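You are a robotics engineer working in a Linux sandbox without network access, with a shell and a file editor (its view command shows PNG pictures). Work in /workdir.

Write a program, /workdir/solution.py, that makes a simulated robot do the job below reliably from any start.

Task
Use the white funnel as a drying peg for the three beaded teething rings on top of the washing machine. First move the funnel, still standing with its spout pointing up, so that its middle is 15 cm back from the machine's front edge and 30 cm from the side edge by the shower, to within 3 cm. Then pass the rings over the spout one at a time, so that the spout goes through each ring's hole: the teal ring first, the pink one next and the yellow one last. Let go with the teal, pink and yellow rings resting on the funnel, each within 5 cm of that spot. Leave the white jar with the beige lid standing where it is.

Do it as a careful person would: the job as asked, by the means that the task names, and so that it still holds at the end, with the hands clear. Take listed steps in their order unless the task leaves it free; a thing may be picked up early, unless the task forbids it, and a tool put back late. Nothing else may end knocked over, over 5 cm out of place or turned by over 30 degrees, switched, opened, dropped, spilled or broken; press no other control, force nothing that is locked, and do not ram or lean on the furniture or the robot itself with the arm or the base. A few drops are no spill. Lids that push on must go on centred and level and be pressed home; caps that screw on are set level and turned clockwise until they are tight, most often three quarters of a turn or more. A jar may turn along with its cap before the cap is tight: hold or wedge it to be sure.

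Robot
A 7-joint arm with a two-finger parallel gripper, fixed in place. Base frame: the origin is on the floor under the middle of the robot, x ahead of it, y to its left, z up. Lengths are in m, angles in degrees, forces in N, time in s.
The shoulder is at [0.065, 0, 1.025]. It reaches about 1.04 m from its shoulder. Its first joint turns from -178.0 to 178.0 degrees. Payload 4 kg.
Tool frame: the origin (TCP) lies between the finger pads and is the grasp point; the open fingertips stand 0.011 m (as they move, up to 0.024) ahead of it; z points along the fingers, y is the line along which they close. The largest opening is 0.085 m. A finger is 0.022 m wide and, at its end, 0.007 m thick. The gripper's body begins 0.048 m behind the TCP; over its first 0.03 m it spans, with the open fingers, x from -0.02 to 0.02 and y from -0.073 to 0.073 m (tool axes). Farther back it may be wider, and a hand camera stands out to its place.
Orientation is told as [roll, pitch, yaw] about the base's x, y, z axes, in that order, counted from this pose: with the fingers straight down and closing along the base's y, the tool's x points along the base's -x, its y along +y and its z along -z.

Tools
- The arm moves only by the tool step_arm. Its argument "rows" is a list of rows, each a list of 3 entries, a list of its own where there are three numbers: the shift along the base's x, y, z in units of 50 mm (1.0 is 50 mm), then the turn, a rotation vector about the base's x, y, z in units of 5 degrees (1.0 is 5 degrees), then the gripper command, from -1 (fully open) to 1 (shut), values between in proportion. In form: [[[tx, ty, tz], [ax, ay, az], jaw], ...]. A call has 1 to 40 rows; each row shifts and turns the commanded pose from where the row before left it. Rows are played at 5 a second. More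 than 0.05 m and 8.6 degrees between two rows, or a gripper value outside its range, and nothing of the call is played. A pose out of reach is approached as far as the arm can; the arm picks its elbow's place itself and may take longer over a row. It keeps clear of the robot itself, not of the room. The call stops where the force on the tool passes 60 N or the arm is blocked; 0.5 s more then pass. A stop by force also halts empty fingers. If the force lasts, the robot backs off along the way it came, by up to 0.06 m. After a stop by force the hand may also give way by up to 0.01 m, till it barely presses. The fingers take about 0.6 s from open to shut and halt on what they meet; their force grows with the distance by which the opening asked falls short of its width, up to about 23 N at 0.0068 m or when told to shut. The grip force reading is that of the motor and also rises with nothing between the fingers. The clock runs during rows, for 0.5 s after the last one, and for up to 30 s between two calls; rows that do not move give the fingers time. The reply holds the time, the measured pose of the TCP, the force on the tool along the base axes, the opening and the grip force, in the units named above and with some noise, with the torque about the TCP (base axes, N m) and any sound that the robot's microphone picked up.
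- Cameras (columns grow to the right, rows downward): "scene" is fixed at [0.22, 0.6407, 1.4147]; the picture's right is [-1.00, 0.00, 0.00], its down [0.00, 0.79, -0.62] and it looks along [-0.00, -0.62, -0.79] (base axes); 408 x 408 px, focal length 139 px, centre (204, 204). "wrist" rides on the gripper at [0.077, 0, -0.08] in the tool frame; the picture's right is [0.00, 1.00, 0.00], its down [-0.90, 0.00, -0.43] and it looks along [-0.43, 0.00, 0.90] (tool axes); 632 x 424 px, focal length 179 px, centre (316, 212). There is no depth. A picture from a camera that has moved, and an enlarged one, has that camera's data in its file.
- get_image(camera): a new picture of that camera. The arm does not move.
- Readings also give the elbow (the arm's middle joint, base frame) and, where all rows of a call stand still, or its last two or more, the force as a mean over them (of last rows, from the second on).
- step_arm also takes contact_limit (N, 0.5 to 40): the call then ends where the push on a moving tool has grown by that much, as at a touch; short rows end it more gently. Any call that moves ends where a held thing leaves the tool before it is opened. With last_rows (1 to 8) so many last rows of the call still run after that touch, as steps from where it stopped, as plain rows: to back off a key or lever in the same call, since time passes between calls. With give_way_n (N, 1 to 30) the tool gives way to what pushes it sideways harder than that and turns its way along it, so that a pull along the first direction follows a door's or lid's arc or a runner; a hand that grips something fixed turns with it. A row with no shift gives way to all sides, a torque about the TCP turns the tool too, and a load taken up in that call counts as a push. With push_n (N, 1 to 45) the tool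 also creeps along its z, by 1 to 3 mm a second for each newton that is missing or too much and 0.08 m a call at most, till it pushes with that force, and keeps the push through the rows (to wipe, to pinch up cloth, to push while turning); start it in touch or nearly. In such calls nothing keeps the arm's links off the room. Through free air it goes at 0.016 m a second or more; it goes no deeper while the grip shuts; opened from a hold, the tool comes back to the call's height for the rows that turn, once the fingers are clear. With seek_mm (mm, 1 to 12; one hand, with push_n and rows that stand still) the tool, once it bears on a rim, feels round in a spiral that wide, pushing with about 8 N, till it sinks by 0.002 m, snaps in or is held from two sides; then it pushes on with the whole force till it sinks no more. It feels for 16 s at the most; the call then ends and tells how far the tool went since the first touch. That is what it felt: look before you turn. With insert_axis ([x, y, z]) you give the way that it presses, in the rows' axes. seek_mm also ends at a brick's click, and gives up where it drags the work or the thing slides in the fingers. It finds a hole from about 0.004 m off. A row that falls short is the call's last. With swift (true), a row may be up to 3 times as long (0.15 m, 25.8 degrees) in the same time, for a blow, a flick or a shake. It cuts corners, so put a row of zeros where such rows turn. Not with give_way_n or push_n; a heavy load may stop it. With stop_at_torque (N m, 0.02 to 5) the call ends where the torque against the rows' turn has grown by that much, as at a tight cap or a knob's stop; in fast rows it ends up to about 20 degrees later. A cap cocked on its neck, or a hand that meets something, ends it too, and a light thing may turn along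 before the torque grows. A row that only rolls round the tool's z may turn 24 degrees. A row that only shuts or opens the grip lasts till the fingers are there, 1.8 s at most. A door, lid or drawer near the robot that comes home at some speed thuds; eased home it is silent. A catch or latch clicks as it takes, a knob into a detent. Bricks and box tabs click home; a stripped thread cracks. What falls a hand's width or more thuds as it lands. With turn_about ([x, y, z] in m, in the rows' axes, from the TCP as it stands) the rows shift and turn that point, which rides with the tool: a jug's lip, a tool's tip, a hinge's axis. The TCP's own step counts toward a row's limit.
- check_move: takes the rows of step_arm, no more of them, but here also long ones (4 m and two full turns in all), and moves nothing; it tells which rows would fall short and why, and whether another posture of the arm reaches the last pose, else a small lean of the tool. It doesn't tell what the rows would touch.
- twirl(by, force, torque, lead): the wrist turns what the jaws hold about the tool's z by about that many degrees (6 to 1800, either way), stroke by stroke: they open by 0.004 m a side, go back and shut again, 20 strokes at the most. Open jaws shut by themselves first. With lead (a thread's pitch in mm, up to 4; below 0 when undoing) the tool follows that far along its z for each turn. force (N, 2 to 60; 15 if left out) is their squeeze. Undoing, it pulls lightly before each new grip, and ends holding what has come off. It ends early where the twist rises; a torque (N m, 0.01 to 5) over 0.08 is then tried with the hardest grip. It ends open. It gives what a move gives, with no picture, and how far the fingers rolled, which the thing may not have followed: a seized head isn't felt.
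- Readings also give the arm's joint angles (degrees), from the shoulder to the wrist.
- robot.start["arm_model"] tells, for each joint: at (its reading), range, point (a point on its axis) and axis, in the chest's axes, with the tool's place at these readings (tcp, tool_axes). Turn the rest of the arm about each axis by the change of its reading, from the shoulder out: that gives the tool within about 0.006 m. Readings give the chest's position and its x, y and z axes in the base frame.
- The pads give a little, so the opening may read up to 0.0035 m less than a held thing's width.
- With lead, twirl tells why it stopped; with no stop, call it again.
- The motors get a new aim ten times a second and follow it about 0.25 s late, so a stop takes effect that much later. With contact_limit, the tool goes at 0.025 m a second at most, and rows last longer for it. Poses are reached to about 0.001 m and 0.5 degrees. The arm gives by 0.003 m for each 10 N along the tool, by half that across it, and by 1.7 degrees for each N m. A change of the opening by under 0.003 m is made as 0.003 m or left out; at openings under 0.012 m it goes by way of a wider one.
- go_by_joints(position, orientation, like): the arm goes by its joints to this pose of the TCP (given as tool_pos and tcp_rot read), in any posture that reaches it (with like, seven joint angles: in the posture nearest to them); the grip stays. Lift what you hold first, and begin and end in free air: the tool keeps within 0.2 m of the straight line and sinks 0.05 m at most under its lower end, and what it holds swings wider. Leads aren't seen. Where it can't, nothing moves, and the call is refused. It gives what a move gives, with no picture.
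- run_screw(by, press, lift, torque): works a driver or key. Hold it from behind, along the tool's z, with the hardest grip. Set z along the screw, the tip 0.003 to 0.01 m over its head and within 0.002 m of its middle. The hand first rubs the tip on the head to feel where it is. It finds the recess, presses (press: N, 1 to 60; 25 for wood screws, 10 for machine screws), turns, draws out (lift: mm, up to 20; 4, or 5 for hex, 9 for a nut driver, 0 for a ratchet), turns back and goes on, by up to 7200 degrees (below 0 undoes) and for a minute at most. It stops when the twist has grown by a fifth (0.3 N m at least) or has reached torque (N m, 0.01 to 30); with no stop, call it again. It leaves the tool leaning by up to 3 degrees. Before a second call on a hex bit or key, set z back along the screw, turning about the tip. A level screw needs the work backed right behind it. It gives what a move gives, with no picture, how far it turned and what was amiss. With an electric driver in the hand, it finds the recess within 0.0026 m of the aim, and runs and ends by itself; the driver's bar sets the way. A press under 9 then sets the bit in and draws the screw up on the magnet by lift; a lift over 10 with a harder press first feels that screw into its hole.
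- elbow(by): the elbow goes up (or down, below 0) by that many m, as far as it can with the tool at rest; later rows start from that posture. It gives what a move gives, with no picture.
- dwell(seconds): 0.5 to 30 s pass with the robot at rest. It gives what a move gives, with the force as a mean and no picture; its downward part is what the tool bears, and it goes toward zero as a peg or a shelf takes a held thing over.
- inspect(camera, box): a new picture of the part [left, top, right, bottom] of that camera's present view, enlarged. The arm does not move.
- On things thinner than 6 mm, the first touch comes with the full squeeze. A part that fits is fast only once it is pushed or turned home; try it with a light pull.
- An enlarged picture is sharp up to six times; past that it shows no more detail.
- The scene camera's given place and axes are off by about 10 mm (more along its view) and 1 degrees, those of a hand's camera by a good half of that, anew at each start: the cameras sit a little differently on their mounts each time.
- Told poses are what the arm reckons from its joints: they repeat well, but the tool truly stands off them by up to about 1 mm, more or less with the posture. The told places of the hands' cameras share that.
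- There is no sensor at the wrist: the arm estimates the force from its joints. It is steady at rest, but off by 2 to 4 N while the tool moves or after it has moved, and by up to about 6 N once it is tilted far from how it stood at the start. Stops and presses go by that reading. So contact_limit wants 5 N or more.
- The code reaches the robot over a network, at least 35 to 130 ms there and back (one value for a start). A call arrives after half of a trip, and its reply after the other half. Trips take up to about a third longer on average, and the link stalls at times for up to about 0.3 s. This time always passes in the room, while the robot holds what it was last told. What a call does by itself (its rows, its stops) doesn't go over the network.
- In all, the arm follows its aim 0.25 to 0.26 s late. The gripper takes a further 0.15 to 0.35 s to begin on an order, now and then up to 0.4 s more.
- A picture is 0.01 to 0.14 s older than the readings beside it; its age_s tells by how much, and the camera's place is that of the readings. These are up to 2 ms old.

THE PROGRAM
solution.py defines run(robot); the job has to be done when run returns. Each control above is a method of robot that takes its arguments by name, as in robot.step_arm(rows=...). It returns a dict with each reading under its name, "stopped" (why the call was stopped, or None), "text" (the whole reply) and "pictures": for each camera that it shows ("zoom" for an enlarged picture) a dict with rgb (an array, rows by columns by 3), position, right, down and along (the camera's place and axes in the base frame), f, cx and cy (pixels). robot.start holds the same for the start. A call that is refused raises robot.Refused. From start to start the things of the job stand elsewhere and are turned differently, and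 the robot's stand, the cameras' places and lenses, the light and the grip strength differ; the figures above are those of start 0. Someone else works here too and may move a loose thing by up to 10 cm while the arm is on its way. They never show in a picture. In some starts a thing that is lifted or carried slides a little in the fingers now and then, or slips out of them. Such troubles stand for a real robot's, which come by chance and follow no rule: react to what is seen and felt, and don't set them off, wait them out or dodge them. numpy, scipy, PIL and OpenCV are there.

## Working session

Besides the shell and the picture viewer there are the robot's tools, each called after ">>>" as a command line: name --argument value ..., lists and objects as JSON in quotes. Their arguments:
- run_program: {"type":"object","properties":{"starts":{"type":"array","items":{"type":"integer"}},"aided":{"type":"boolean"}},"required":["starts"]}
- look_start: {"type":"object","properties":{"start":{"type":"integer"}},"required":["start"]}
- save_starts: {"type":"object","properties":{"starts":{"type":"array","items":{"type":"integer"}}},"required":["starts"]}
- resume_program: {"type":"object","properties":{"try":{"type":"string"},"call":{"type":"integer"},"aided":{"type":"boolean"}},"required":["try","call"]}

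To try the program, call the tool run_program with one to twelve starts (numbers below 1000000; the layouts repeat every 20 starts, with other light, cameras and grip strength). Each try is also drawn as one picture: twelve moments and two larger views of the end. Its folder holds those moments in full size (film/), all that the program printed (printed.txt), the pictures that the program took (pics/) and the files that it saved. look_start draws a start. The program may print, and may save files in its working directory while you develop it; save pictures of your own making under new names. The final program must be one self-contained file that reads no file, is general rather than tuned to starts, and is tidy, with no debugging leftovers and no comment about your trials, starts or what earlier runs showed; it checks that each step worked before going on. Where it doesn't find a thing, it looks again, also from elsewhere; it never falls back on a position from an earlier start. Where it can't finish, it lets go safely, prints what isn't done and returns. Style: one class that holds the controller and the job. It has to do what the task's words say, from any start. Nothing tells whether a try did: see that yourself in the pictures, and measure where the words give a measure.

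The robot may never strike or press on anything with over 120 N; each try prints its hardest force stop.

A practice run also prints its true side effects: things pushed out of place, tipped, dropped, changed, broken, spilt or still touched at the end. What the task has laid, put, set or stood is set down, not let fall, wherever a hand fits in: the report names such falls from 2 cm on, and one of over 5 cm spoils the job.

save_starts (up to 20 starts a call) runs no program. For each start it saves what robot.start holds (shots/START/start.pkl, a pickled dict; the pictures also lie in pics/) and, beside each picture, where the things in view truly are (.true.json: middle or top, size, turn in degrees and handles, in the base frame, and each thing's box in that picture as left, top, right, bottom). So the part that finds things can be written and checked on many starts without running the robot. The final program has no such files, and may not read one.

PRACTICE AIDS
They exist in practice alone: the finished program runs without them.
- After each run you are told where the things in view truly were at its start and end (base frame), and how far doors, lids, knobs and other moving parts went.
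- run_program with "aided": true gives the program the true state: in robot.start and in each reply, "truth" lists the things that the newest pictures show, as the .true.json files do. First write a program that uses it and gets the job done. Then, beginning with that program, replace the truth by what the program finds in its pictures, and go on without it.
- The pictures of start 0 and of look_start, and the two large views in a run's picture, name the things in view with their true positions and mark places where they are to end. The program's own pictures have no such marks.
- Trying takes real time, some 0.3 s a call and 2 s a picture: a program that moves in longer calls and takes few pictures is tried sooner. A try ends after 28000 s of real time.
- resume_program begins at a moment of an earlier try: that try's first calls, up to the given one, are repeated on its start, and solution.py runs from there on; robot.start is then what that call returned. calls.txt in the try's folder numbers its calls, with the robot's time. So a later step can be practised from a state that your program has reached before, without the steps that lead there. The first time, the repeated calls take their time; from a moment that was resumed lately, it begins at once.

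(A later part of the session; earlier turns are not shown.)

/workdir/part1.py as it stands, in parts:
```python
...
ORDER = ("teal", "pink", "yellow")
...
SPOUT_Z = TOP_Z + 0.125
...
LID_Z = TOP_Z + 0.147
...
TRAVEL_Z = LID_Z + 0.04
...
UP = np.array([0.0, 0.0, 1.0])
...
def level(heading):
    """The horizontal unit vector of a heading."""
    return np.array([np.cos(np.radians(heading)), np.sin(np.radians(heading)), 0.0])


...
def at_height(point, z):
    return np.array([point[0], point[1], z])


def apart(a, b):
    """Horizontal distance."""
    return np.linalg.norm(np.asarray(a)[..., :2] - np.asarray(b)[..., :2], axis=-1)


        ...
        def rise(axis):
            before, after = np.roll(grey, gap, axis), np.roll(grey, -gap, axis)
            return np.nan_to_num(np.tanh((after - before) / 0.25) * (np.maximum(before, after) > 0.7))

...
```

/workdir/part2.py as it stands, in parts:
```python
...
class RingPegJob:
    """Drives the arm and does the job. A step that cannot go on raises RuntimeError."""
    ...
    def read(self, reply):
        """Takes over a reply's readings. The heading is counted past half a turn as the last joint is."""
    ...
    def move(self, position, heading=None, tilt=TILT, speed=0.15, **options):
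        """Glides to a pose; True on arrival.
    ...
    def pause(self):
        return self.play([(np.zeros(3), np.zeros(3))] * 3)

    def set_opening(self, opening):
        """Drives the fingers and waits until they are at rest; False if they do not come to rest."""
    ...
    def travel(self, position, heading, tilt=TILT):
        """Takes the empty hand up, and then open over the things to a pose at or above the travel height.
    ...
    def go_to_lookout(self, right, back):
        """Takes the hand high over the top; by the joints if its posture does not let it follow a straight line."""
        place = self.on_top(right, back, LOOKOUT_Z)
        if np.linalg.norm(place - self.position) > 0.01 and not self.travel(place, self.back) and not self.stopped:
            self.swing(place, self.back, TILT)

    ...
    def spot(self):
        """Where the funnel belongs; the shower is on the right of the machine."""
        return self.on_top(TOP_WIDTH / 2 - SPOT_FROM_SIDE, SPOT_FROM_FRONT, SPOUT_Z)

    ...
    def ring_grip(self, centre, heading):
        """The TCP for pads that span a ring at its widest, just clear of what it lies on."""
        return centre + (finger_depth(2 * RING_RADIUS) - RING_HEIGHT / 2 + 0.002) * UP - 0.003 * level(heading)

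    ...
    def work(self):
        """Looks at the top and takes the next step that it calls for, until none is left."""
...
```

```bash
cd /workdir && grep -E '^(find_top|fit_mount)' runs/040_start411/trace.txt; cat > exp7.txt <<'E'


def run(robot):
    job = RingPegJob.__new__(RingPegJob)
    job.robot = robot; job.held = None; job.opening = 0.0
    job.lens = robot.get_image(camera="wrist")["pictures"]["wrist"]
    job.read(robot.start)
    job.mount, job.front, job.back, job.jar = np.array(MOUNT), np.array(FRONT), BACK, np.array(JAR)
    job.find_machine = job.calibrate = job.measure_top = lambda: None
    rng = np.random.default_rng(SEED)
    z = [0, 0, 0]
    def truth():
        r = robot.get_image(camera="wrist")['truth']
        f = [t for t in r if t['name'] == 'funnel'][0]
        rs = sorted([t for t in r if t['name'] == 'teething ring'], key=lambda t: t['centre'][2])
        return np.array(f['centre']), np.array(rs[-1]['centre']), rs[-1], rs
    def jaws(ws):
        job.read(robot.step_arm(rows=[[z, z, 1 - 2 * w / 0.085] for w in ws])); job.opening = ws[-1]
    def release(kind):
        w = job.width
        if kind == 'fast': jaws([0.085] * 3)
        if kind == 'ramp3': jaws(list(np.arange(w - 0.006, 0.072, 0.003)) + [0.085] * 3)
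        if kind == 'two': jaws([0.058] * 4 + [0.085] * 3)
    def repair():
        job.set_opening(0.085); job.rise(); job.go_to_lookout(0, 0)
        f, g, G, rs = truth()
        job.funnel = at_height(f, SPOUT_Z); job.loose = {}; job.held = None
        job.stack = list(ORDER[:sum(apart(t['centre'], f) < 0.015 and 0.91 < t['centre'][2] < 0.96 for t in rs)])
        job.work()
        job.travel(at_height(job.funnel - 0.003 * level(h0), TRAVEL_Z), h0)
    release('ramp3')
    h0 = job.heading
    out = {}; pops = []
    try:
        f, g, G, rs = truth()
        for i in range(CYCLES):
            grip, kind, lift = variant = KINDS[i % len(KINDS)]
            if g[2] < 0.945 or g[2] > 0.957 or apart(f, g) > 0.012 or apart(f, job.spot()) > 0.03 or G['tilt'] > 12:
                repair(); f, g, G, rs = truth()
            h = h0 + (G['yaw'] - h0 + 30) % 60 - 30
            if apart(g, job.position) > 0.01:
                job.move(at_height(job.position, 1.02)); job.move(at_height(job.ring_grip(g, h), 1.02), h)
            job.move(job.ring_grip(g, h) + 0.003 * UP, h, speed=0.06)
            job.opening = 0.06; job.pause()
            job.move(job.position + at_height(f - g, 0.04), h, speed=0.06)
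            job.opening = grip
            h = h0 + rng.uniform(-SPREAD, SPREAD)
            job.pause(); job.move(job.position, h)
            f, g, G, rs = truth()
            if job.width < 0.035 or abs(g[2] - 0.992) > 0.008 or G['tilt'] > 15:
                pops.append((i, grip, job.width, round(g[2], 3), G['tilt'])); job.set_opening(0.085); f, g, G, rs = truth(); continue
            job.move(job.position + at_height(f - g + rng.normal(0, 0.0007, 3), 0.952 + lift - g[2]), h, speed=0.06)
            job.pause()
            w = job.width
            release(kind)
            f2, g2, G2, rs2 = truth()
            out.setdefault(variant, []).append((i, round(1000 * apart(f, f2)), round(1000 * apart(f2, g2)), round(1000 * (g2[2] - 0.952)), round(1000 * w)))
            f, g, G = f2, g2, G2
    except Exception as e:
        print('ended', i, repr(e))
    print('pops', pops)
    for k, v in out.items():
        print(k, len(v), 'events (cycle, funnel, ring off, dz, w):', [e for e in v if e[1] > 1 or e[2] > 4 or abs(e[3]) > 3], 'widths', np.percentile([e[4] for e in v], [5, 50, 95]))
E
cat part1.py part2.py exp7.txt > solution.py; python3 - <<'E' >> /workdir/solution.py
import re
t=open('/workdir/runs/040_start411/trace.txt').read()
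m=eval(re.search(r'fit_mount\(\) -> (.*)',t)[1]); f=eval(re.findall(r'find_top\(\) -> (.*)',t)[-1])
print(f"MOUNT={m[0]}; FRONT={f[0]}; BACK={f[1]}; JAR=[0.56,0.134,LID_Z]")
print("SEED=1; CYCLES=360; SPREAD=8; KINDS=[(0.0,'fast',0.006),(0.0,'ramp3',0.006),(0.056,'fast',0.006)]")
E
tail -2 solution.py; python3 -c "import solution"
```

```text
find_top() -> ([0.3477, 0.2085, 0.85], 45.72, 0.7234)
fit_mount() -> ([0.0031, -0.0032, 0.0019, -0.0103, -0.0028, 0.0011], 0.9196)
find_top() -> ([0.3562, 0.217, 0.85], 45.22, 0.6757)
MOUNT=[0.0031, -0.0032, 0.0019, -0.0103, -0.0028, 0.0011]; FRONT=[0.3562, 0.217, 0.85]; BACK=45.22; JAR=[0.56,0.134,LID_Z]
SEED=1; CYCLES=360; SPREAD=8; KINDS=[(0.0,'fast',0.006),(0.0,'ramp3',0.006),(0.056,'fast',0.006)]
```

>>> resume_program --try "040_start411" --call 122 --aided true

```text
start 411: the program ran to its end; ended at 4574 s after 3554 calls; force stops 0; side effects: none; picture: runs/041_start411/film.png
truly, at the start (base frame, m): funnel middle [0.438, 0.262, 0.912], turned -42.0 degrees; washer top top [0.465, 0.327, 0.85], turned -45.0 degrees; teething ring middle [0.266, 0.484, 0.858], turned 89.0 degrees; teething ring middle [0.363, 0.562, 0.858], turned 31.0 degrees; teething ring middle [0.345, 0.39, 0.858], turned 29.0 degrees; scent bead jar middle [0.56, 0.134, 0.917], turned -63.0 degrees; jar lid middle [0.56, 0.134, 0.991], turned -63.0 degrees; washer program dial middle [0.342, 0.205, 0.783], turned to 0.0 degrees (shut 0.0, open 310.0)
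truly, at the end (base frame, m): funnel middle [0.464, 0.313, 0.912], turned -47.0 degrees; washer top top [0.465, 0.327, 0.85], turned -45.0 degrees; teething ring middle [0.464, 0.313, 0.918], turned -32.0 degrees; teething ring middle [0.47, 0.309, 0.935], turned -92.0 degrees; teething ring middle [0.463, 0.313, 0.952], turned -46.0 degrees; scent bead jar middle [0.56, 0.134, 0.917], turned -63.0 degrees; jar lid middle [0.56, 0.134, 0.991], turned -63.0 degrees; washer program dial middle [0.342, 0.205, 0.783], turned to 0.0 degrees (shut 0.0, open 310.0); toilet roll middle [0.662, 0.515, 0.929], turned 6.0 degrees; toilet roll middle [0.667, 0.517, 1.027], turned 53.0 degrees; toilet roll middle [0.58, 0.594, 1.027], turned -41.0 degrees; toilet roll middle [0.743, 0.432, 0.929], turned 100.0 degrees; toilet roll middle [0.744, 0.431, 1.027], turned 147.0 degrees; toilet roll middle [0.583, 0.6, 0.929], turned -88.0 degrees; toilet roll middle [0.677, 0.506, 1.172], turned -25.0 degrees; toilet roll middle [0.573, 0.6, 1.172], turned -72.0 degrees
truly, parts that move: washer program dial turns from 0 (shut) to 310 (open) degrees: 0 at the start, 0 to 0 on the way, 0 at the end; detergent drawer slides from 0 (shut) to 170 (open) mm: 0 at the start, 0 to 0 on the way, 0 at the end; washer door turns from 0 (shut) to 125 (open) degrees: 0 at the start, 0 to 0 on the way, 0 at the end
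9, 0.056, 0.056, np.float64(0.952), 1), (182, 0.056, 0.056, np.float64(0.952), 1), (185, 0.056, 0.056, np.float64(0.952), 1), (188, 0.056, 0.056, np.float64(0.952), 1), (194, 0.056, 0.0575, np.float64(0.952), 1), (197, 0.056, 0.056, np.float64(0.952), 1), (200, 0.056, 0.056, np.float64(0.952), 1), (203, 0.056, 0.0568, np.float64(0.952), 0), (205, 0.0, 0.0, np.float64(0.952), 1), (206, 0.056, 0.0568, np.float64(0.952), 1), (209, 0.056, 0.056, np.float64(0.952), 1), (212, 0.056, 0.0568, np.float64(0.952), 1), (214, 0.0, 0.0, np.float64(0.952), 0), (215, 0.056, 0.056, np.float64(0.952), 1), (218, 0.056, 0.056, np.float64(0.952), 0), (221, 0.056, 0.0564, np.float64(0.952), 0), (230, 0.056, 0.056, np.float64(0.952), 0), (236, 0.056, 0.056, np.float64(0.952), 0), (239, 0.056, 0.056, np.float64(0.952), 0), (242, 0.056, 0.0564, np.float64(0.952), 0), (245, 0.056, 0.056, np.float64(0.952), 0), (251, 0.056, 0.0568, np.float64(0.952), 1), (254, 0.056, 0.0564, np.float64(0.952), 1), (256, 0.0, 0.0, np.float64(0.952), 0), (257, 0.056, 0.056, np.float64(0.952), 1), (262, 0.0, 0.0, np.float64(0.952), 1), (263, 0.056, 0.056, np.float64(0.952), 2), (266, 0.056, 0.0568, np.float64(0.952), 1), (269, 0.056, 0.056, np.float64(0.952), 0), (272, 0.056, 0.056, np.float64(0.952), 1), (275, 0.056, 0.056, np.float64(0.952), 0), (278, 0.056, 0.056, np.float64(0.952), 0), (281, 0.056, 0.056, np.float64(0.952), 0), (284, 0.056, 0.056, np.float64(0.952), 1), (287, 0.056, 0.0564, np.float64(0.952), 1), (290, 0.056, 0.056, np.float64(0.952), 0), (293, 0.056, 0.056, np.float64(0.952), 0), (296, 0.056, 0.0564, np.float64(0.952), 1), (308, 0.056, 0.0556, np.float64(0.952), 1), (311, 0.056, 0.0564, np.float64(0.952), 1), (314, 0.056, 0.056, np.float64(0.952), 0), (323, 0.056, 0.056, np.float64(0.952), 1), (326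, 0.056, 0.056, np.float64(0.952), 1), (329, 0.056, 0.0568, np.float64(0.952), 0), (331, 0.0, 0.0, np.float64(0.952), 1), (332, 0.056, 0.056, np.float64(0.952), 1), (338, 0.056, 0.0564, np.float64(0.952), 0), (341, 0.056, 0.056, np.float64(0.952), 0), (344, 0.056, 0.056, np.float64(0.952), 0), (347, 0.056, 0.056, np.float64(0.952), 1), (350, 0.056, 0.056, np.float64(0.952), 1), (356, 0.056, 0.056, np.float64(0.952), 0)]
(0.0, 'fast', 0.006) 120 events (cycle, funnel, ring off, dz, w): [] widths [45. 46. 46.]
(0.0, 'ramp3', 0.006) 111 events (cycle, funnel, ring off, dz, w): [] widths [45. 46. 46.]
(0.056, 'fast', 0.006) 22 events (cycle, funnel, ring off, dz, w): [] widths [55. 56. 57.]
```

```bash
cd /workdir && python3 - <<'E'
import glob,re,numpy as np
rows=[]
for f in sorted(glob.glob('runs/*/trace.txt')):
    if int(f[5:8]) not in (14,20,21,27,40): continue
    L=open(f).read().split('\n')
    for i,l in enumerate(L):
        if re.match(r'pick_ring\(\w+\) -> True',l):
            p=[x for x in L[:i] if re.match(r'#\d+ t',x)]
            w,g=map(float,re.search(r'w=(\S+) g=(\S+)',p[-1]).groups())
            soft=[float(re.search(r'w=(\S+)',x)[1]) for x in p[-7:]]
            rows.append((w,g,f[5:-10],l[10:14],soft))
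w=np.array([r[0] for r in rows]); print(len(w),np.histogram(w*1000,np.arange(42,58))[0], 'from 42')
for r in sorted(rows)[::-1][:34]: print(r[0],r[1],r[2],r[3],[round(1000*x) for x in r[4]])
E
python3 - <<'E'
s=open('/workdir/solution.py').read()
s=s.replace("h = h0 + (G['yaw'] - h0 + 30) % 60 - 30","h = h0 + (G['yaw'] + rng.uniform(-3, 3) - h0) % 60 - 30")
s=s.replace("job.opening = 0.06; job.pause()\n            job.move(job.position + at_height(f - g, 0.04)","job.opening = 0.066; job.pause()\n            job.move(job.position + at_height(f - g, 0.04)")
s=s.replace("print('pops', pops)","print('pops', len(pops), [p for p in pops if abs(p[3] - 0.952) > 0.003][:10])")
s=s.replace("if e[1] > 1 or e[2] > 4 or abs(e[3]) > 3]","if e[1] > 2 or e[2] > 7 or abs(e[3]) > 3][:25], 'corner', sum(e[4] > 48 for e in v)")
s+="CYCLES=240; SPREAD=20; KINDS=[(0.0,'fast',0.006),(0.0,'ramp3',0.006)]\n"
open('/workdir/solution.py','w').write(s)
E
```

```text
168 [ 6 16 17 17 16 10 18 16 12 17 15  3  4  0  0] from 42
0.0548 16.7 021_start115 yell [85, 85, 85, 62, 56, 55, 55]
0.0544 17.9 021_start112 pink [85, 85, 62, 56, 54, 54, 54]
0.0541 17.0 021_start126 yell [85, 85, 64, 57, 55, 55, 54]
0.054 18.5 014_start6 yell [85, 85, 85, 62, 54, 54, 54]
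0.0536 17.4 021_start112 teal [85, 85, 85, 62, 55, 54, 54]
0.0533 18.9 021_start112 yell [85, 85, 85, 63, 55, 54, 53]
0.0531 19.3 040_start402 pink [85, 85, 63, 55, 53, 54, 53]
0.0529 24.3 027_start366 yell [85, 85, 85, 63, 53, 53, 53]
0.0529 16.0 027_start324 pink [85, 85, 85, 63, 54, 53, 53]
0.0528 24.2 021_start131 pink [85, 85, 85, 62, 53, 53, 53]
0.0528 21.8 020_start100 yell [85, 85, 85, 63, 53, 53, 53]
0.0528 20.7 020_start100 pink [85, 85, 85, 63, 53, 53, 53]
0.0528 18.2 040_start411 yell [85, 85, 62, 55, 53, 53, 53]
0.0525 24.6 020_start104 pink [85, 85, 85, 62, 52, 52, 52]
0.0525 23.6 021_start128 pink [85, 85, 85, 63, 52, 52, 52]
0.0524 17.4 027_start324 teal [85, 85, 63, 56, 53, 53, 52]
0.0521 24.0 027_start316 pink [85, 85, 85, 62, 52, 52, 52]
0.0521 21.3 021_start116 pink [85, 85, 85, 62, 52, 52, 52]
0.0521 20.6 014_start6 pink [85, 85, 62, 55, 53, 53, 52]
0.052 27.3 040_start410 teal [85, 85, 85, 63, 52, 52, 52]
0.052 25.3 021_start131 teal [85, 85, 62, 54, 52, 52, 52]
0.052 23.9 021_start131 yell [85, 85, 85, 62, 52, 52, 52]
0.0519 26.0 020_start104 pink [85, 85, 85, 62, 52, 52, 52]
0.0519 18.7 040_start411 teal [85, 85, 85, 62, 52, 52, 52]
0.0519 18.2 040_start411 pink [85, 85, 85, 63, 52, 52, 52]
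0.0518 23.7 040_start404 teal [85, 85, 85, 62, 53, 53, 52]
0.0518 21.5 040_start404 pink [85, 85, 85, 62, 52, 52, 52]
0.0517 20.1 020_start105 pink [85, 85, 62, 55, 52, 52, 52]
0.0516 25.9 020_start104 teal [85, 85, 85, 57, 52, 52, 52]
0.0516 25.5 020_start104 teal [85, 85, 85, 63, 52, 52, 52]
0.0515 27.7 020_start111 pink [85, 85, 85, 63, 52, 52, 52]
0.0513 24.5 040_start400 yell [85, 85, 85, 62, 52, 51, 51]
0.0512 28.0 020_start111 yell [85, 85, 85, 62, 51, 51, 51]
0.0512 27.8 020_start111 yell [85, 85, 85, 62, 51, 51, 51]
```

>>> resume_program --try "040_start411" --call 122 --aided true

```text
start 411: the program ran to its end; ended at 1139 s after 755 calls; force stops 0; side effects: teether tipped; teether was dropped, not set down; teething ring was let fall 11 cm into its place; picture: runs/042_start411/film.png
truly, at the start (base frame, m): funnel middle [0.438, 0.262, 0.912], turned -42.0 degrees; washer top top [0.465, 0.327, 0.85], turned -45.0 degrees; teething ring middle [0.266, 0.484, 0.858], turned 89.0 degrees; teething ring middle [0.363, 0.562, 0.858], turned 31.0 degrees; teething ring middle [0.345, 0.39, 0.858], turned 29.0 degrees; scent bead jar middle [0.56, 0.134, 0.917], turned -63.0 degrees; jar lid middle [0.56, 0.134, 0.991], turned -63.0 degrees; washer program dial middle [0.342, 0.205, 0.783], turned to 0.0 degrees (shut 0.0, open 310.0)
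truly, at the end (base frame, m): 
truly, parts that move: washer program dial turns from 0 (shut) to 310 (open) degrees: 0 at the start, 0 to 0 on the way, 0 at the end; detergent drawer slides from 0 (shut) to 170 (open) mm: 0 at the start, 0 to 0 on the way, 0 at the end; washer door turns from 0 (shut) to 125 (open) degrees: 0 at the start, 0 to 0 on the way, 0 at the end
ended 68 IndexError('list index out of range')
pops 44 [(1, 0.0, 0.0155, np.float64(0.948), 1), (11, 0.0, 0.0532, np.float64(0.96), 3), (14, 0.0, 0.0519, np.float64(0.955), 1)]
(0.0, 'fast', 0.006) 13 events (cycle, funnel, ring off, dz, w): [] corner 13 widths [52.6 53.  53. ]
(0.0, 'ramp3', 0.006) 11 events (cycle, funnel, ring off, dz, w): [(17, 4, 5, 0, 52), (19, 4, 6, 0, 52), (41, 3, 7, 0, 53), (43, 4, 2, 0, 53), (49, 3, 2, 0, 53)] corner 11 widths [52. 53. 53.]
```

```bash
cd /workdir && cat build.sh && ./build.sh final && wc -l solution.py && cat part1.py
```

```text
#!/bin/bash
cd /workdir; cat part1.py part2.py > solution.py; [ "$1" = final ] || cat trace.py.txt >> solution.py; python3 -c "import solution"
1052 solution.py
"""Stand the funnel on its spot on the washing machine and pass three rings over its spout.

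Everything is located with the wrist camera, whose mount is first calibrated on the outline of
the open gripper. The hand works tilted, so that the camera looks straight down and the spout
passes beside the palm while a ring is lowered all the way to its seat.
Lengths are in metres and angles in degrees unless a name says otherwise.
"""

import contextlib

import cv2
import numpy as np
from scipy.ndimage import map_coordinates
from scipy.optimize import least_squares
from scipy.spatial.transform import Rotation

# The job.
ORDER = ("teal", "pink", "yellow")
SPOT_FROM_FRONT = 0.15
SPOT_FROM_SIDE = 0.30
SPOT_TOLERANCE = 0.02
MOST_STEPS = 24

# The washing machine; the cabinet and the shower screen are measured from its front and side edge.
TOP_Z = 0.85
TOP_WIDTH = 0.60
CABINET_FROM_FRONT = 0.345
SCREEN_FROM_SIDE = 0.06

# The things on it.
FUNNEL_RADIUS = 0.0575
CONE_HEIGHT = 0.07
SPOUT_RADIUS = 0.008
SPOUT_Z = TOP_Z + 0.125
JAR_RADIUS = 0.046
LID_RADIUS = 0.033
LID_Z = TOP_Z + 0.147
BEADS = 11
BEAD_CIRCLE = 0.0278
BEAD_RADIUS = 0.0092
RING_RADIUS = BEAD_CIRCLE + BEAD_RADIUS
RING_HEIGHT = 0.017
RING_Z = TOP_Z + RING_HEIGHT / 2
FIRST_SEAT_Z = TOP_Z + 0.068

# Direction and least strength of each colour in the white-balanced chroma plane.
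HUES = {"teal": (207, 0.15), "pink": (10, 0.075), "yellow": (84, 0.28), "beige": (78, 0.04)}

# A ring counts as seen when this many points of its outline, about 1 mm apart, fit its shape.
LEAST_OUTLINE = 100

# The nominal wrist camera (its place, and its right, down and along axes) in the tool frame.
CAMERA_PLACE = np.array([0.0764, -0.0004, -0.0784])
CAMERA_AXES = np.array([[0, 1, 0], [-0.9027, 0, -0.4302], [-0.4302, 0, 0.9027]])

# Straight edges in the outline of one half of the open gripper: end points in the tool frame, mm.
GRIPPER_EDGES = np.array([
    [[6.5, -43.1, 10.8], [-6.5, -43.25, 11.1]],
    [[-11.55, -43.4, 4.0], [-10.65, -42.9, -25.0]],
    [[-10.9, -46.2, -26.65], [-10.45, -44.3, -26.9]],
    [[9.9, -14.8, -48.9], [9.9, -8.5, -48.9]],
    [[9.95, -6.9, -49.25], [9.9, -1.5, -50.65]],
    [[10.15, -15.4, -49.8], [10.05, -15.4, -50.6]],
    [[7.2, -56.05, -23.5], [7.2, -56.05, -13.0]],
])

# The robot and how it is driven.
SHOULDER = np.array([0.065, 0.0, 1.025])
WRIST_BEHIND_TCP = 0.31
WRIST_REACH = (0.26, 0.70)
FULL_OPENING = 0.085
SPOUT_OPENING = 0.045
RING_OPENING = 0.06
TILT = 20.0
TRAVEL_Z = LID_Z + 0.04
LOOKOUT_Z = TOP_Z + 0.33
TOUCH = 7.0
ROW_TIME, ROW_SHIFT, ROW_TURN, MOST_ROWS = 0.2, 0.05, 5.0, 40

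UP = np.array([0.0, 0.0, 1.0])


# ---------------------------------------------------------------- geometry

def level(heading):
    """The horizontal unit vector of a heading."""
    return np.array([np.cos(np.radians(heading)), np.sin(np.radians(heading)), 0.0])


def bearing(vector):
    """The heading of a vector."""
    return np.degrees(np.arctan2(vector[1], vector[0]))


def wrapped(angle):
    return (angle + 180.0) % 360.0 - 180.0


def at_height(point, z):
    return np.array([point[0], point[1], z])


def apart(a, b):
    """Horizontal distance."""
    return np.linalg.norm(np.asarray(a)[..., :2] - np.asarray(b)[..., :2], axis=-1)


def plane_grid(centre, heading, half_width, half_depth, step):
    """Points of a level grid whose columns run to the right of the heading and rows along it."""
    across = np.arange(-round(half_width / step), round(half_width / step) + 1) * step
    along = np.arange(-round(half_depth / step), round(half_depth / step) + 1) * step
    return centre + across[None, :, None] * level(heading - 90) + along[:, None, None] * level(heading)


def attitude(heading, tilt):
    """Tool axes (columns) with the fingers leaning forward along the heading and the camera on top."""
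    sin, cos = np.sin(np.radians(tilt)), np.cos(np.radians(tilt))
    ahead = level(heading)
    return np.column_stack([cos * ahead + sin * UP, level(heading - 90), sin * ahead - cos * UP])


def fingertip(opening):
    """How far the fingertips stand ahead of the TCP; they swing forward on their links as they close."""
    return np.sqrt(0.057 ** 2 - (opening / 2 - 0.006) ** 2) - 0.0325


def finger_depth(opening):
    """How far the lowest corner of the fingers lies under the TCP of the tilted hand."""
    return fingertip(opening) * np.cos(np.radians(TILT)) + 0.011 * np.sin(np.radians(TILT)) + 0.001


def hand_balls(opening):
    """The hand, its camera and the wrist as balls (x, y, z, radius) in the tool frame."""
    half, tip = opening / 2, fingertip(opening)
    side = [(x, half + 0.0035, tip - 0.0035, 0.004) for x in (-0.0075, 0, 0.0075)]
    side += [(x, half + 0.007, tip - back, 0.007) for x in (-0.005, 0.005) for back in (0.015, 0.028)]
    side += [(x, half + 0.014, tip - 0.045, 0.014) for x in (-0.006, 0.006)]
    side += [(0, 0.042 + half / 4, -0.063, 0.022), (0, 0.045, -0.09, 0.022), (0, 0.02, -0.068, 0.02),
             (0.055, 0.025, -0.17, 0.03)]
    middle = [(0.083, 0, -0.092, 0.03), (0.055, 0, -0.115, 0.02), (0, 0, -0.11, 0.042), (0, 0, -0.16, 0.048),
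              (0, 0, -0.22, 0.05), (0, 0, -WRIST_BEHIND_TCP, 0.065)]
    return np.vstack([side, np.array(side) * [1, -1, 1, 1], middle])


def off_post(points, post):
    """Distance of points from an upright cylinder, given as (place, radius, height of its top)."""
    place, radius, top = post
    beside, above = apart(points, place) - radius, points[..., 2] - top
    return np.hypot(np.maximum(beside, 0), np.maximum(above, 0)) + np.minimum(np.maximum(beside, above), 0)


def seat_z(number):
    """Height of a ring's centre on the funnel; the lowest ring has number 0."""
    return FIRST_SEAT_Z + number * RING_HEIGHT


# ---------------------------------------------------------------- pictures

def on_mount(position, axes, mount):
    """A camera's place and axes, corrected by a shift and a rotation vector in its own frame."""
    return position + mount[:3] @ axes, Rotation.from_rotvec(mount[3:6]).as_matrix() @ axes


def make_view(picture, mount):
    """A picture's camera geometry with its brightness and white-balanced chroma."""
    told = np.array([picture["right"], picture["down"], picture["along"]], float)
    position, axes = on_mount(np.array(picture["position"], float), told, mount)
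    rgb = cv2.GaussianBlur(np.asarray(picture["rgb"], np.float32), (0, 0), 0.7)
    grey = rgb.mean(2) + 1e-3
    bright = grey >= np.percentile(grey, 60)
    white = np.median(rgb[bright] / grey[bright][:, None], 0)
    full = float(np.percentile(grey, 90))
    log = np.log(rgb / white / full + 0.04)
    chroma = np.dstack([log[..., 0] - log[..., 1], (log[..., 0] + log[..., 1]) / 2 - log[..., 2]])
    return {"position": position, "axes": axes, "f": picture["f"], "grey": grey / full, "chroma": chroma,
            "centre": np.array([picture["cx"], picture["cy"]]) - 0.5}


def project(view, points):
    local = (np.asarray(points) - view["position"]) @ view["axes"].T
    return view["centre"] + view["f"] * local[..., :2] / np.maximum(local[..., 2:], 1e-3)


def rays(view, pixels):
    flat = (np.asarray(pixels, float) - view["centre"]) / view["f"]
    way = np.concatenate([flat, np.ones_like(flat[..., :1])], -1) @ view["axes"]
    return way / np.linalg.norm(way, axis=-1, keepdims=True)


def sample(view, image, grid, outside=0.0):
    """The image as it appears on a grid of points in the room."""
    pixels = np.clip(project(view, grid), -1e4, 1e4).astype(np.float32)
    return cv2.remap(image.astype(np.float32), pixels, None, cv2.INTER_LINEAR,
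                     borderMode=cv2.BORDER_CONSTANT, borderValue=outside)


def blurred(image, sigma):
    return cv2.GaussianBlur(image, (0, 0), sigma)


def band_mean(image, inner, outer):
    """At each pixel, the mean over the band between two radii (in pixels)."""
    span = np.arange(-int(outer) - 1, int(outer) + 2)
    radius = np.hypot(span[:, None], span[None, :])
    kernel = ((radius >= inner) & (radius <= outer)).astype(np.float32)
    return cv2.filter2D(image, -1, kernel / kernel.sum(), borderType=cv2.BORDER_CONSTANT)


def peak(score, grid):
    """The grid point with the highest score, and that score."""
    index = np.unravel_index(np.argmax(score), score.shape)
    return grid[index].copy(), float(score[index])


def colour_mask(view, colour):
    hue, least = HUES[colour]
    along, across = view["chroma"] @ level(hue)[:2], view["chroma"] @ level(hue + 90)[:2]
    mask = (along > least + 0.02 / view["grey"]) & (np.abs(across) < 0.03 + 0.4 * along)
    if colour == "beige":
        return mask & (along < HUES["yellow"][1]) & (view["grey"] > 0.6)
    return mask & (view["grey"] > 0.04)


# ---------------------------------------------------------------- finding things

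def fit_mount(view):
    """The camera's mounting error, from the open gripper's outline against a bright ground.

    Returns the mount and the share of the modelled outline that it explains.
    """
    dark = (cv2.resize(view["grey"], None, fx=2, fy=2, interpolation=cv2.INTER_CUBIC) < 0.42).astype(np.uint8)
    field = cv2.distanceTransform(1 - dark, cv2.DIST_L2, 5) - cv2.distanceTransform(dark, cv2.DIST_L2, 5)
    field = blurred((field - np.sign(field) / 2) / 2, 1.5)
    half = np.linspace(GRIPPER_EDGES[:, 0], GRIPPER_EDGES[:, 1], 8).reshape(-1, 3) / 1000
    outline = np.vstack([half, half * [1, -1, 1]])

    def off_outline(points, position=CAMERA_PLACE, axes=CAMERA_AXES):
        pixels = project(dict(view, position=position, axes=axes), points) * 2 + 0.5
        return map_coordinates(field, [pixels[..., 1], pixels[..., 0]], order=1, cval=50.0)

    def misfit(x):
        return off_outline(outline, *on_mount(CAMERA_PLACE, CAMERA_AXES, x)) - x[6]

    span = np.linspace(-0.018, 0.018, 25)
    shifts = np.stack(np.meshgrid(span, span, span), -1).reshape(-1, 3)
    rough = np.minimum(np.abs(off_outline(outline[::3] - (shifts @ CAMERA_AXES)[:, None])), 10).mean(1)
    fits = []
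    for shift in shifts[np.argsort(rough)[:4]]:
        x = np.r_[shift, np.zeros(4)]
        for tolerance in (4.0, 1.5, 0.5):
            fit = least_squares(lambda x: np.r_[misfit(x), 10 * x[3:6], x[6]], x, loss="cauchy",
                                f_scale=tolerance, x_scale=[1e-3] * 3 + [3e-3] * 3 + [1], max_nfev=40)
            x = fit.x
        fits.append(fit)
    best = min(fits, key=lambda fit: fit.cost).x
    return best[:6], float(np.mean(np.abs(misfit(best)) < 0.7))


def find_top(view, near, headings, reach, step):
    """The machine's top as a bright rectangle, with the middle of its front edge within reach of near.

    Returns that middle, the heading from the front to the back, and how clear the edges are (to 1).
    """
    wide, deep, gap = round(TOP_WIDTH / 2 / step), round(0.14 / step), max(1, round(0.004 / step))
    best = (near, headings[0], -1.0)
    for heading in headings:
        grid = plane_grid(near, heading, reach + 0.32, reach + 0.30, step)
        grey = sample(view, view["grey"], grid, np.nan)

        def rise(axis):
            before, after = np.roll(grey, gap, axis), np.roll(grey, -gap, axis)
            return np.nan_to_num(np.tanh((after - before) / 0.25) * (np.maximum(before, after) > 0.7))

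        front = cv2.blur(rise(0), (2 * wide + 1, 1))
        sides = np.roll(cv2.blur(rise(1), (1, 2 * deep + 1)), -deep, 0)
        score = (front + np.roll(sides, wide, 1) - np.roll(sides, -wide, 1)) / 3
        middle, clear = peak(np.where(apart(grid, near) <= reach, score, -1), grid)
        if clear > best[2]:
            best = (middle, heading, clear)
    return best


def spot_ring(view, colour, grid, step):
    """Where on the grid a ring of this colour lies, and how complete it looks (to 1)."""
    mask = sample(view, colour_mask(view, colour), grid)
    score = (band_mean(mask, (BEAD_CIRCLE - 0.006) / step, (BEAD_CIRCLE + 0.006) / step)
             - 0.5 * band_mean(mask, 0, 0.012 / step)
             - band_mean(mask, (RING_RADIUS + 0.006) / step, (RING_RADIUS + 0.016) / step))
    return peak(score, grid)


def spot_beads(view, colour, grid, step):
    """The grid points of a patch of this colour that may be a ring in any attitude, or None."""
    mask = sample(view, colour_mask(view, colour), grid)
    middle, share = peak(band_mean(mask, 0, RING_RADIUS / step), grid)
    return grid[(mask > 0.5) & (apart(grid, middle) < RING_RADIUS + 0.015)] if share > 0.15 else None


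def spot_lid(view, grid, step):
    """Where on the grid the jar's beige lid is, and how complete it looks (to 1)."""
    mask = sample(view, colour_mask(view, "beige"), grid)
    score = (band_mean(mask, 0, LID_RADIUS / step)
             - 0.5 * band_mean(mask, LID_RADIUS / step + 1, (LID_RADIUS + 0.012) / step))
    return peak(score, grid)


def hole_map(view, grid, step):
    """How much each grid point looks like the spout's tip: a dark dot with brightness all round (to 1)."""
    grey = blurred(sample(view, view["grey"], grid), 0.0004 / step)

    def brightest(angle):
        shifts = np.round(np.outer([0.0053, 0.0064, 0.0075, 0.0086], level(angle)[:2]) / step).astype(int)
        return np.max([np.roll(grey, tuple(shift), (0, 1)) for shift in shifts], 0)

    around = np.min([brightest(angle) for angle in range(0, 360, 30)], 0)
    return (around - band_mean(grey, 0, 0.004 / step)) / (around + 0.15)


def circle_map(view, grid, step):
    """How much of the two circular edges of the spout's tip shows about each grid point (to 1)."""
    beads = sample(view, np.any([colour_mask(view, colour) for colour in ORDER], 0), grid)
    down, right = np.gradient(blurred(np.log(sample(view, view["grey"], grid) + 0.05), 0.0003 / step), step)
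    edges = (right + 1j * down) ** 2 / (right ** 2 + down ** 2 + 900) * (blurred(beads, 0.001 / step) < 0.1)
    span = np.arange(-round(0.007 / step), round(0.007 / step) + 1) * step
    spokes = span[None, :] + 1j * span[:, None]
    band = (np.abs(spokes) >= 0.0038) & (np.abs(spokes) <= 0.0064)
    kernel = band * np.exp(2j * np.angle(spokes)) / band.sum()
    return cv2.filter2D(edges.real, -1, kernel.real) + cv2.filter2D(edges.imag, -1, kernel.imag)


def spot_spout(view, near, reach):
    """The spout's tip, if the view shows it within reach of near."""
    step = 0.0003
    grid = plane_grid(near, 0, reach + 0.012, reach + 0.012, step)
    score = circle_map(view, grid, step) + blurred(np.maximum(hole_map(view, grid, step), 0), 0.0006 / step)
    tip, clear = peak(score * (apart(grid, near) < reach), grid)
    return tip if clear > 0.65 else None


def rim_map(view, grid, step):
    """How much of the thin shadow round the funnel's rim shows about each grid point (to 1)."""
    grey = np.log(sample(view, view["grey"], grid) + 0.05)
    shadow = np.tanh((blurred(grey, 0.005 / step) - blurred(grey, 0.001 / step)) / 0.015)
    return (band_mean(shadow, FUNNEL_RADIUS / step, (FUNNEL_RADIUS + 0.004) / step)
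            - band_mean(shadow, (FUNNEL_RADIUS - 0.007) / step, (FUNNEL_RADIUS - 0.002) / step)) / 2


def spot_funnel(view, grid, step):
    """Where on the grid (at the spout's height) an upright funnel stands, and how clearly."""
    slack = np.ones((5, 5), np.uint8)
    rim = cv2.dilate(rim_map(view, grid - (SPOUT_Z - TOP_Z) * UP, step), slack)
    return peak(rim * (1 + 2 * np.clip(hole_map(view, grid, step), 0, 1)), grid)


def bead_centres(centre, lean, phase):
    """The beads of a ring that leans by a rotation vector (rad) and is turned by phase (rad)."""
    angles = phase + np.arange(BEADS) * 2 * np.pi / BEADS
    flat = BEAD_CIRCLE * np.column_stack([np.cos(angles), np.sin(angles), np.zeros(BEADS)])
    return centre + Rotation.from_rotvec([lean[0], lean[1], 0]).apply(flat)


def ring_outline(view, colour, near):
    """Rays through the outline of the bead-sized patches of a colour round a point, about 1 mm apart."""
    per_mm = view["f"] / np.linalg.norm(near - view["position"]) / 1000
    bead = cv2.getStructuringElement(cv2.MORPH_ELLIPSE, (2 * int(3 * per_mm) + 1,) * 2)
    mask = cv2.morphologyEx(cv2.medianBlur(colour_mask(view, colour).astype(np.uint8), 5), cv2.MORPH_OPEN, bead)
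    edge = mask > cv2.erode(mask, np.ones((3, 3), np.uint8))
    edge &= cv2.erode(np.where(mask, np.float32(1), view["grey"]), np.ones((9, 9), np.uint8)) > 0.09
    outline = rays(view, np.argwhere(edge)[:, ::-1])
    outline = outline[np.linalg.norm(np.cross(outline, near - view["position"]), axis=1) < RING_RADIUS + 0.02]
    return outline[np.random.default_rng(0).random(len(outline)) < 0.8 / per_mm]


def fit_ring(view, colour, near, across=np.zeros(3), flattened=1.0):
    """Fits a circle of beads to the outline of a ring of this colour, starting from near.

    A grip flattens the soft ring along the unit vector across, to about the given part of its width.
    Returns the ring's centre and normal, or None if too little of such a ring shows.
    """
    outline, guess = ring_outline(view, colour, near), near - view["position"]
    if len(outline) < LEAST_OUTLINE:
        return None

    def rounding(x):
        return np.eye(3) + (1 / x[7] - 1) * np.outer(across, across)

    def misfit(x):
        way, beads = outline @ rounding(x), bead_centres(x[:3] @ rounding(x), x[3:5], x[5])
        nearest = ((beads ** 2).sum(1) - (way @ beads.T) ** 2 / (way ** 2).sum(1)[:, None]).min(1)
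        return 1000 * (np.sqrt(np.maximum(nearest, 0)) - x[6])

    start = np.r_[guess, 0, 0, 0, BEAD_RADIUS, flattened]
    leeway = np.array([0.04, 0.04, 0.06, 2, 2, 2, 0.0015, 0.3])

    def solve(x, tolerance):
        return least_squares(
            lambda x: np.r_[misfit(x), 2 * x[3:5], 3000 * (x[6] - BEAD_RADIUS), 10 * (x[7] - flattened)],
            x, bounds=(start - leeway, start + leeway), loss="cauchy", f_scale=tolerance,
            x_scale=[1e-3] * 3 + [0.05] * 3 + [1e-3, 0.03], max_nfev=25)

    fits = []
    for lean in ((0, 0), (0.6, 0), (-0.6, 0), (0, 0.6), (0, -0.6)):
        for phase in np.arange(3) * 2 * np.pi / BEADS / 3:
            for tolerance in (1.0, 3.0):
                fits.append(solve(solve(start + np.r_[0, 0, 0, lean, phase, 0, 0], tolerance).x, 0.5))
        best = min(fits, key=lambda fit: fit.cost).x
        fitting = np.abs(misfit(best)) < 0.8
        if fitting.mean() > 0.85:
            break
    if fitting.sum() < max(LEAST_OUTLINE, len(outline) / 2):
        return None
    normal = Rotation.from_rotvec([*best[3:5], 0]).apply(UP) @ rounding(best)
    return {"centre": view["position"] + best[:3], "normal": normal / np.linalg.norm(normal) * np.sign(normal[2])}
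```

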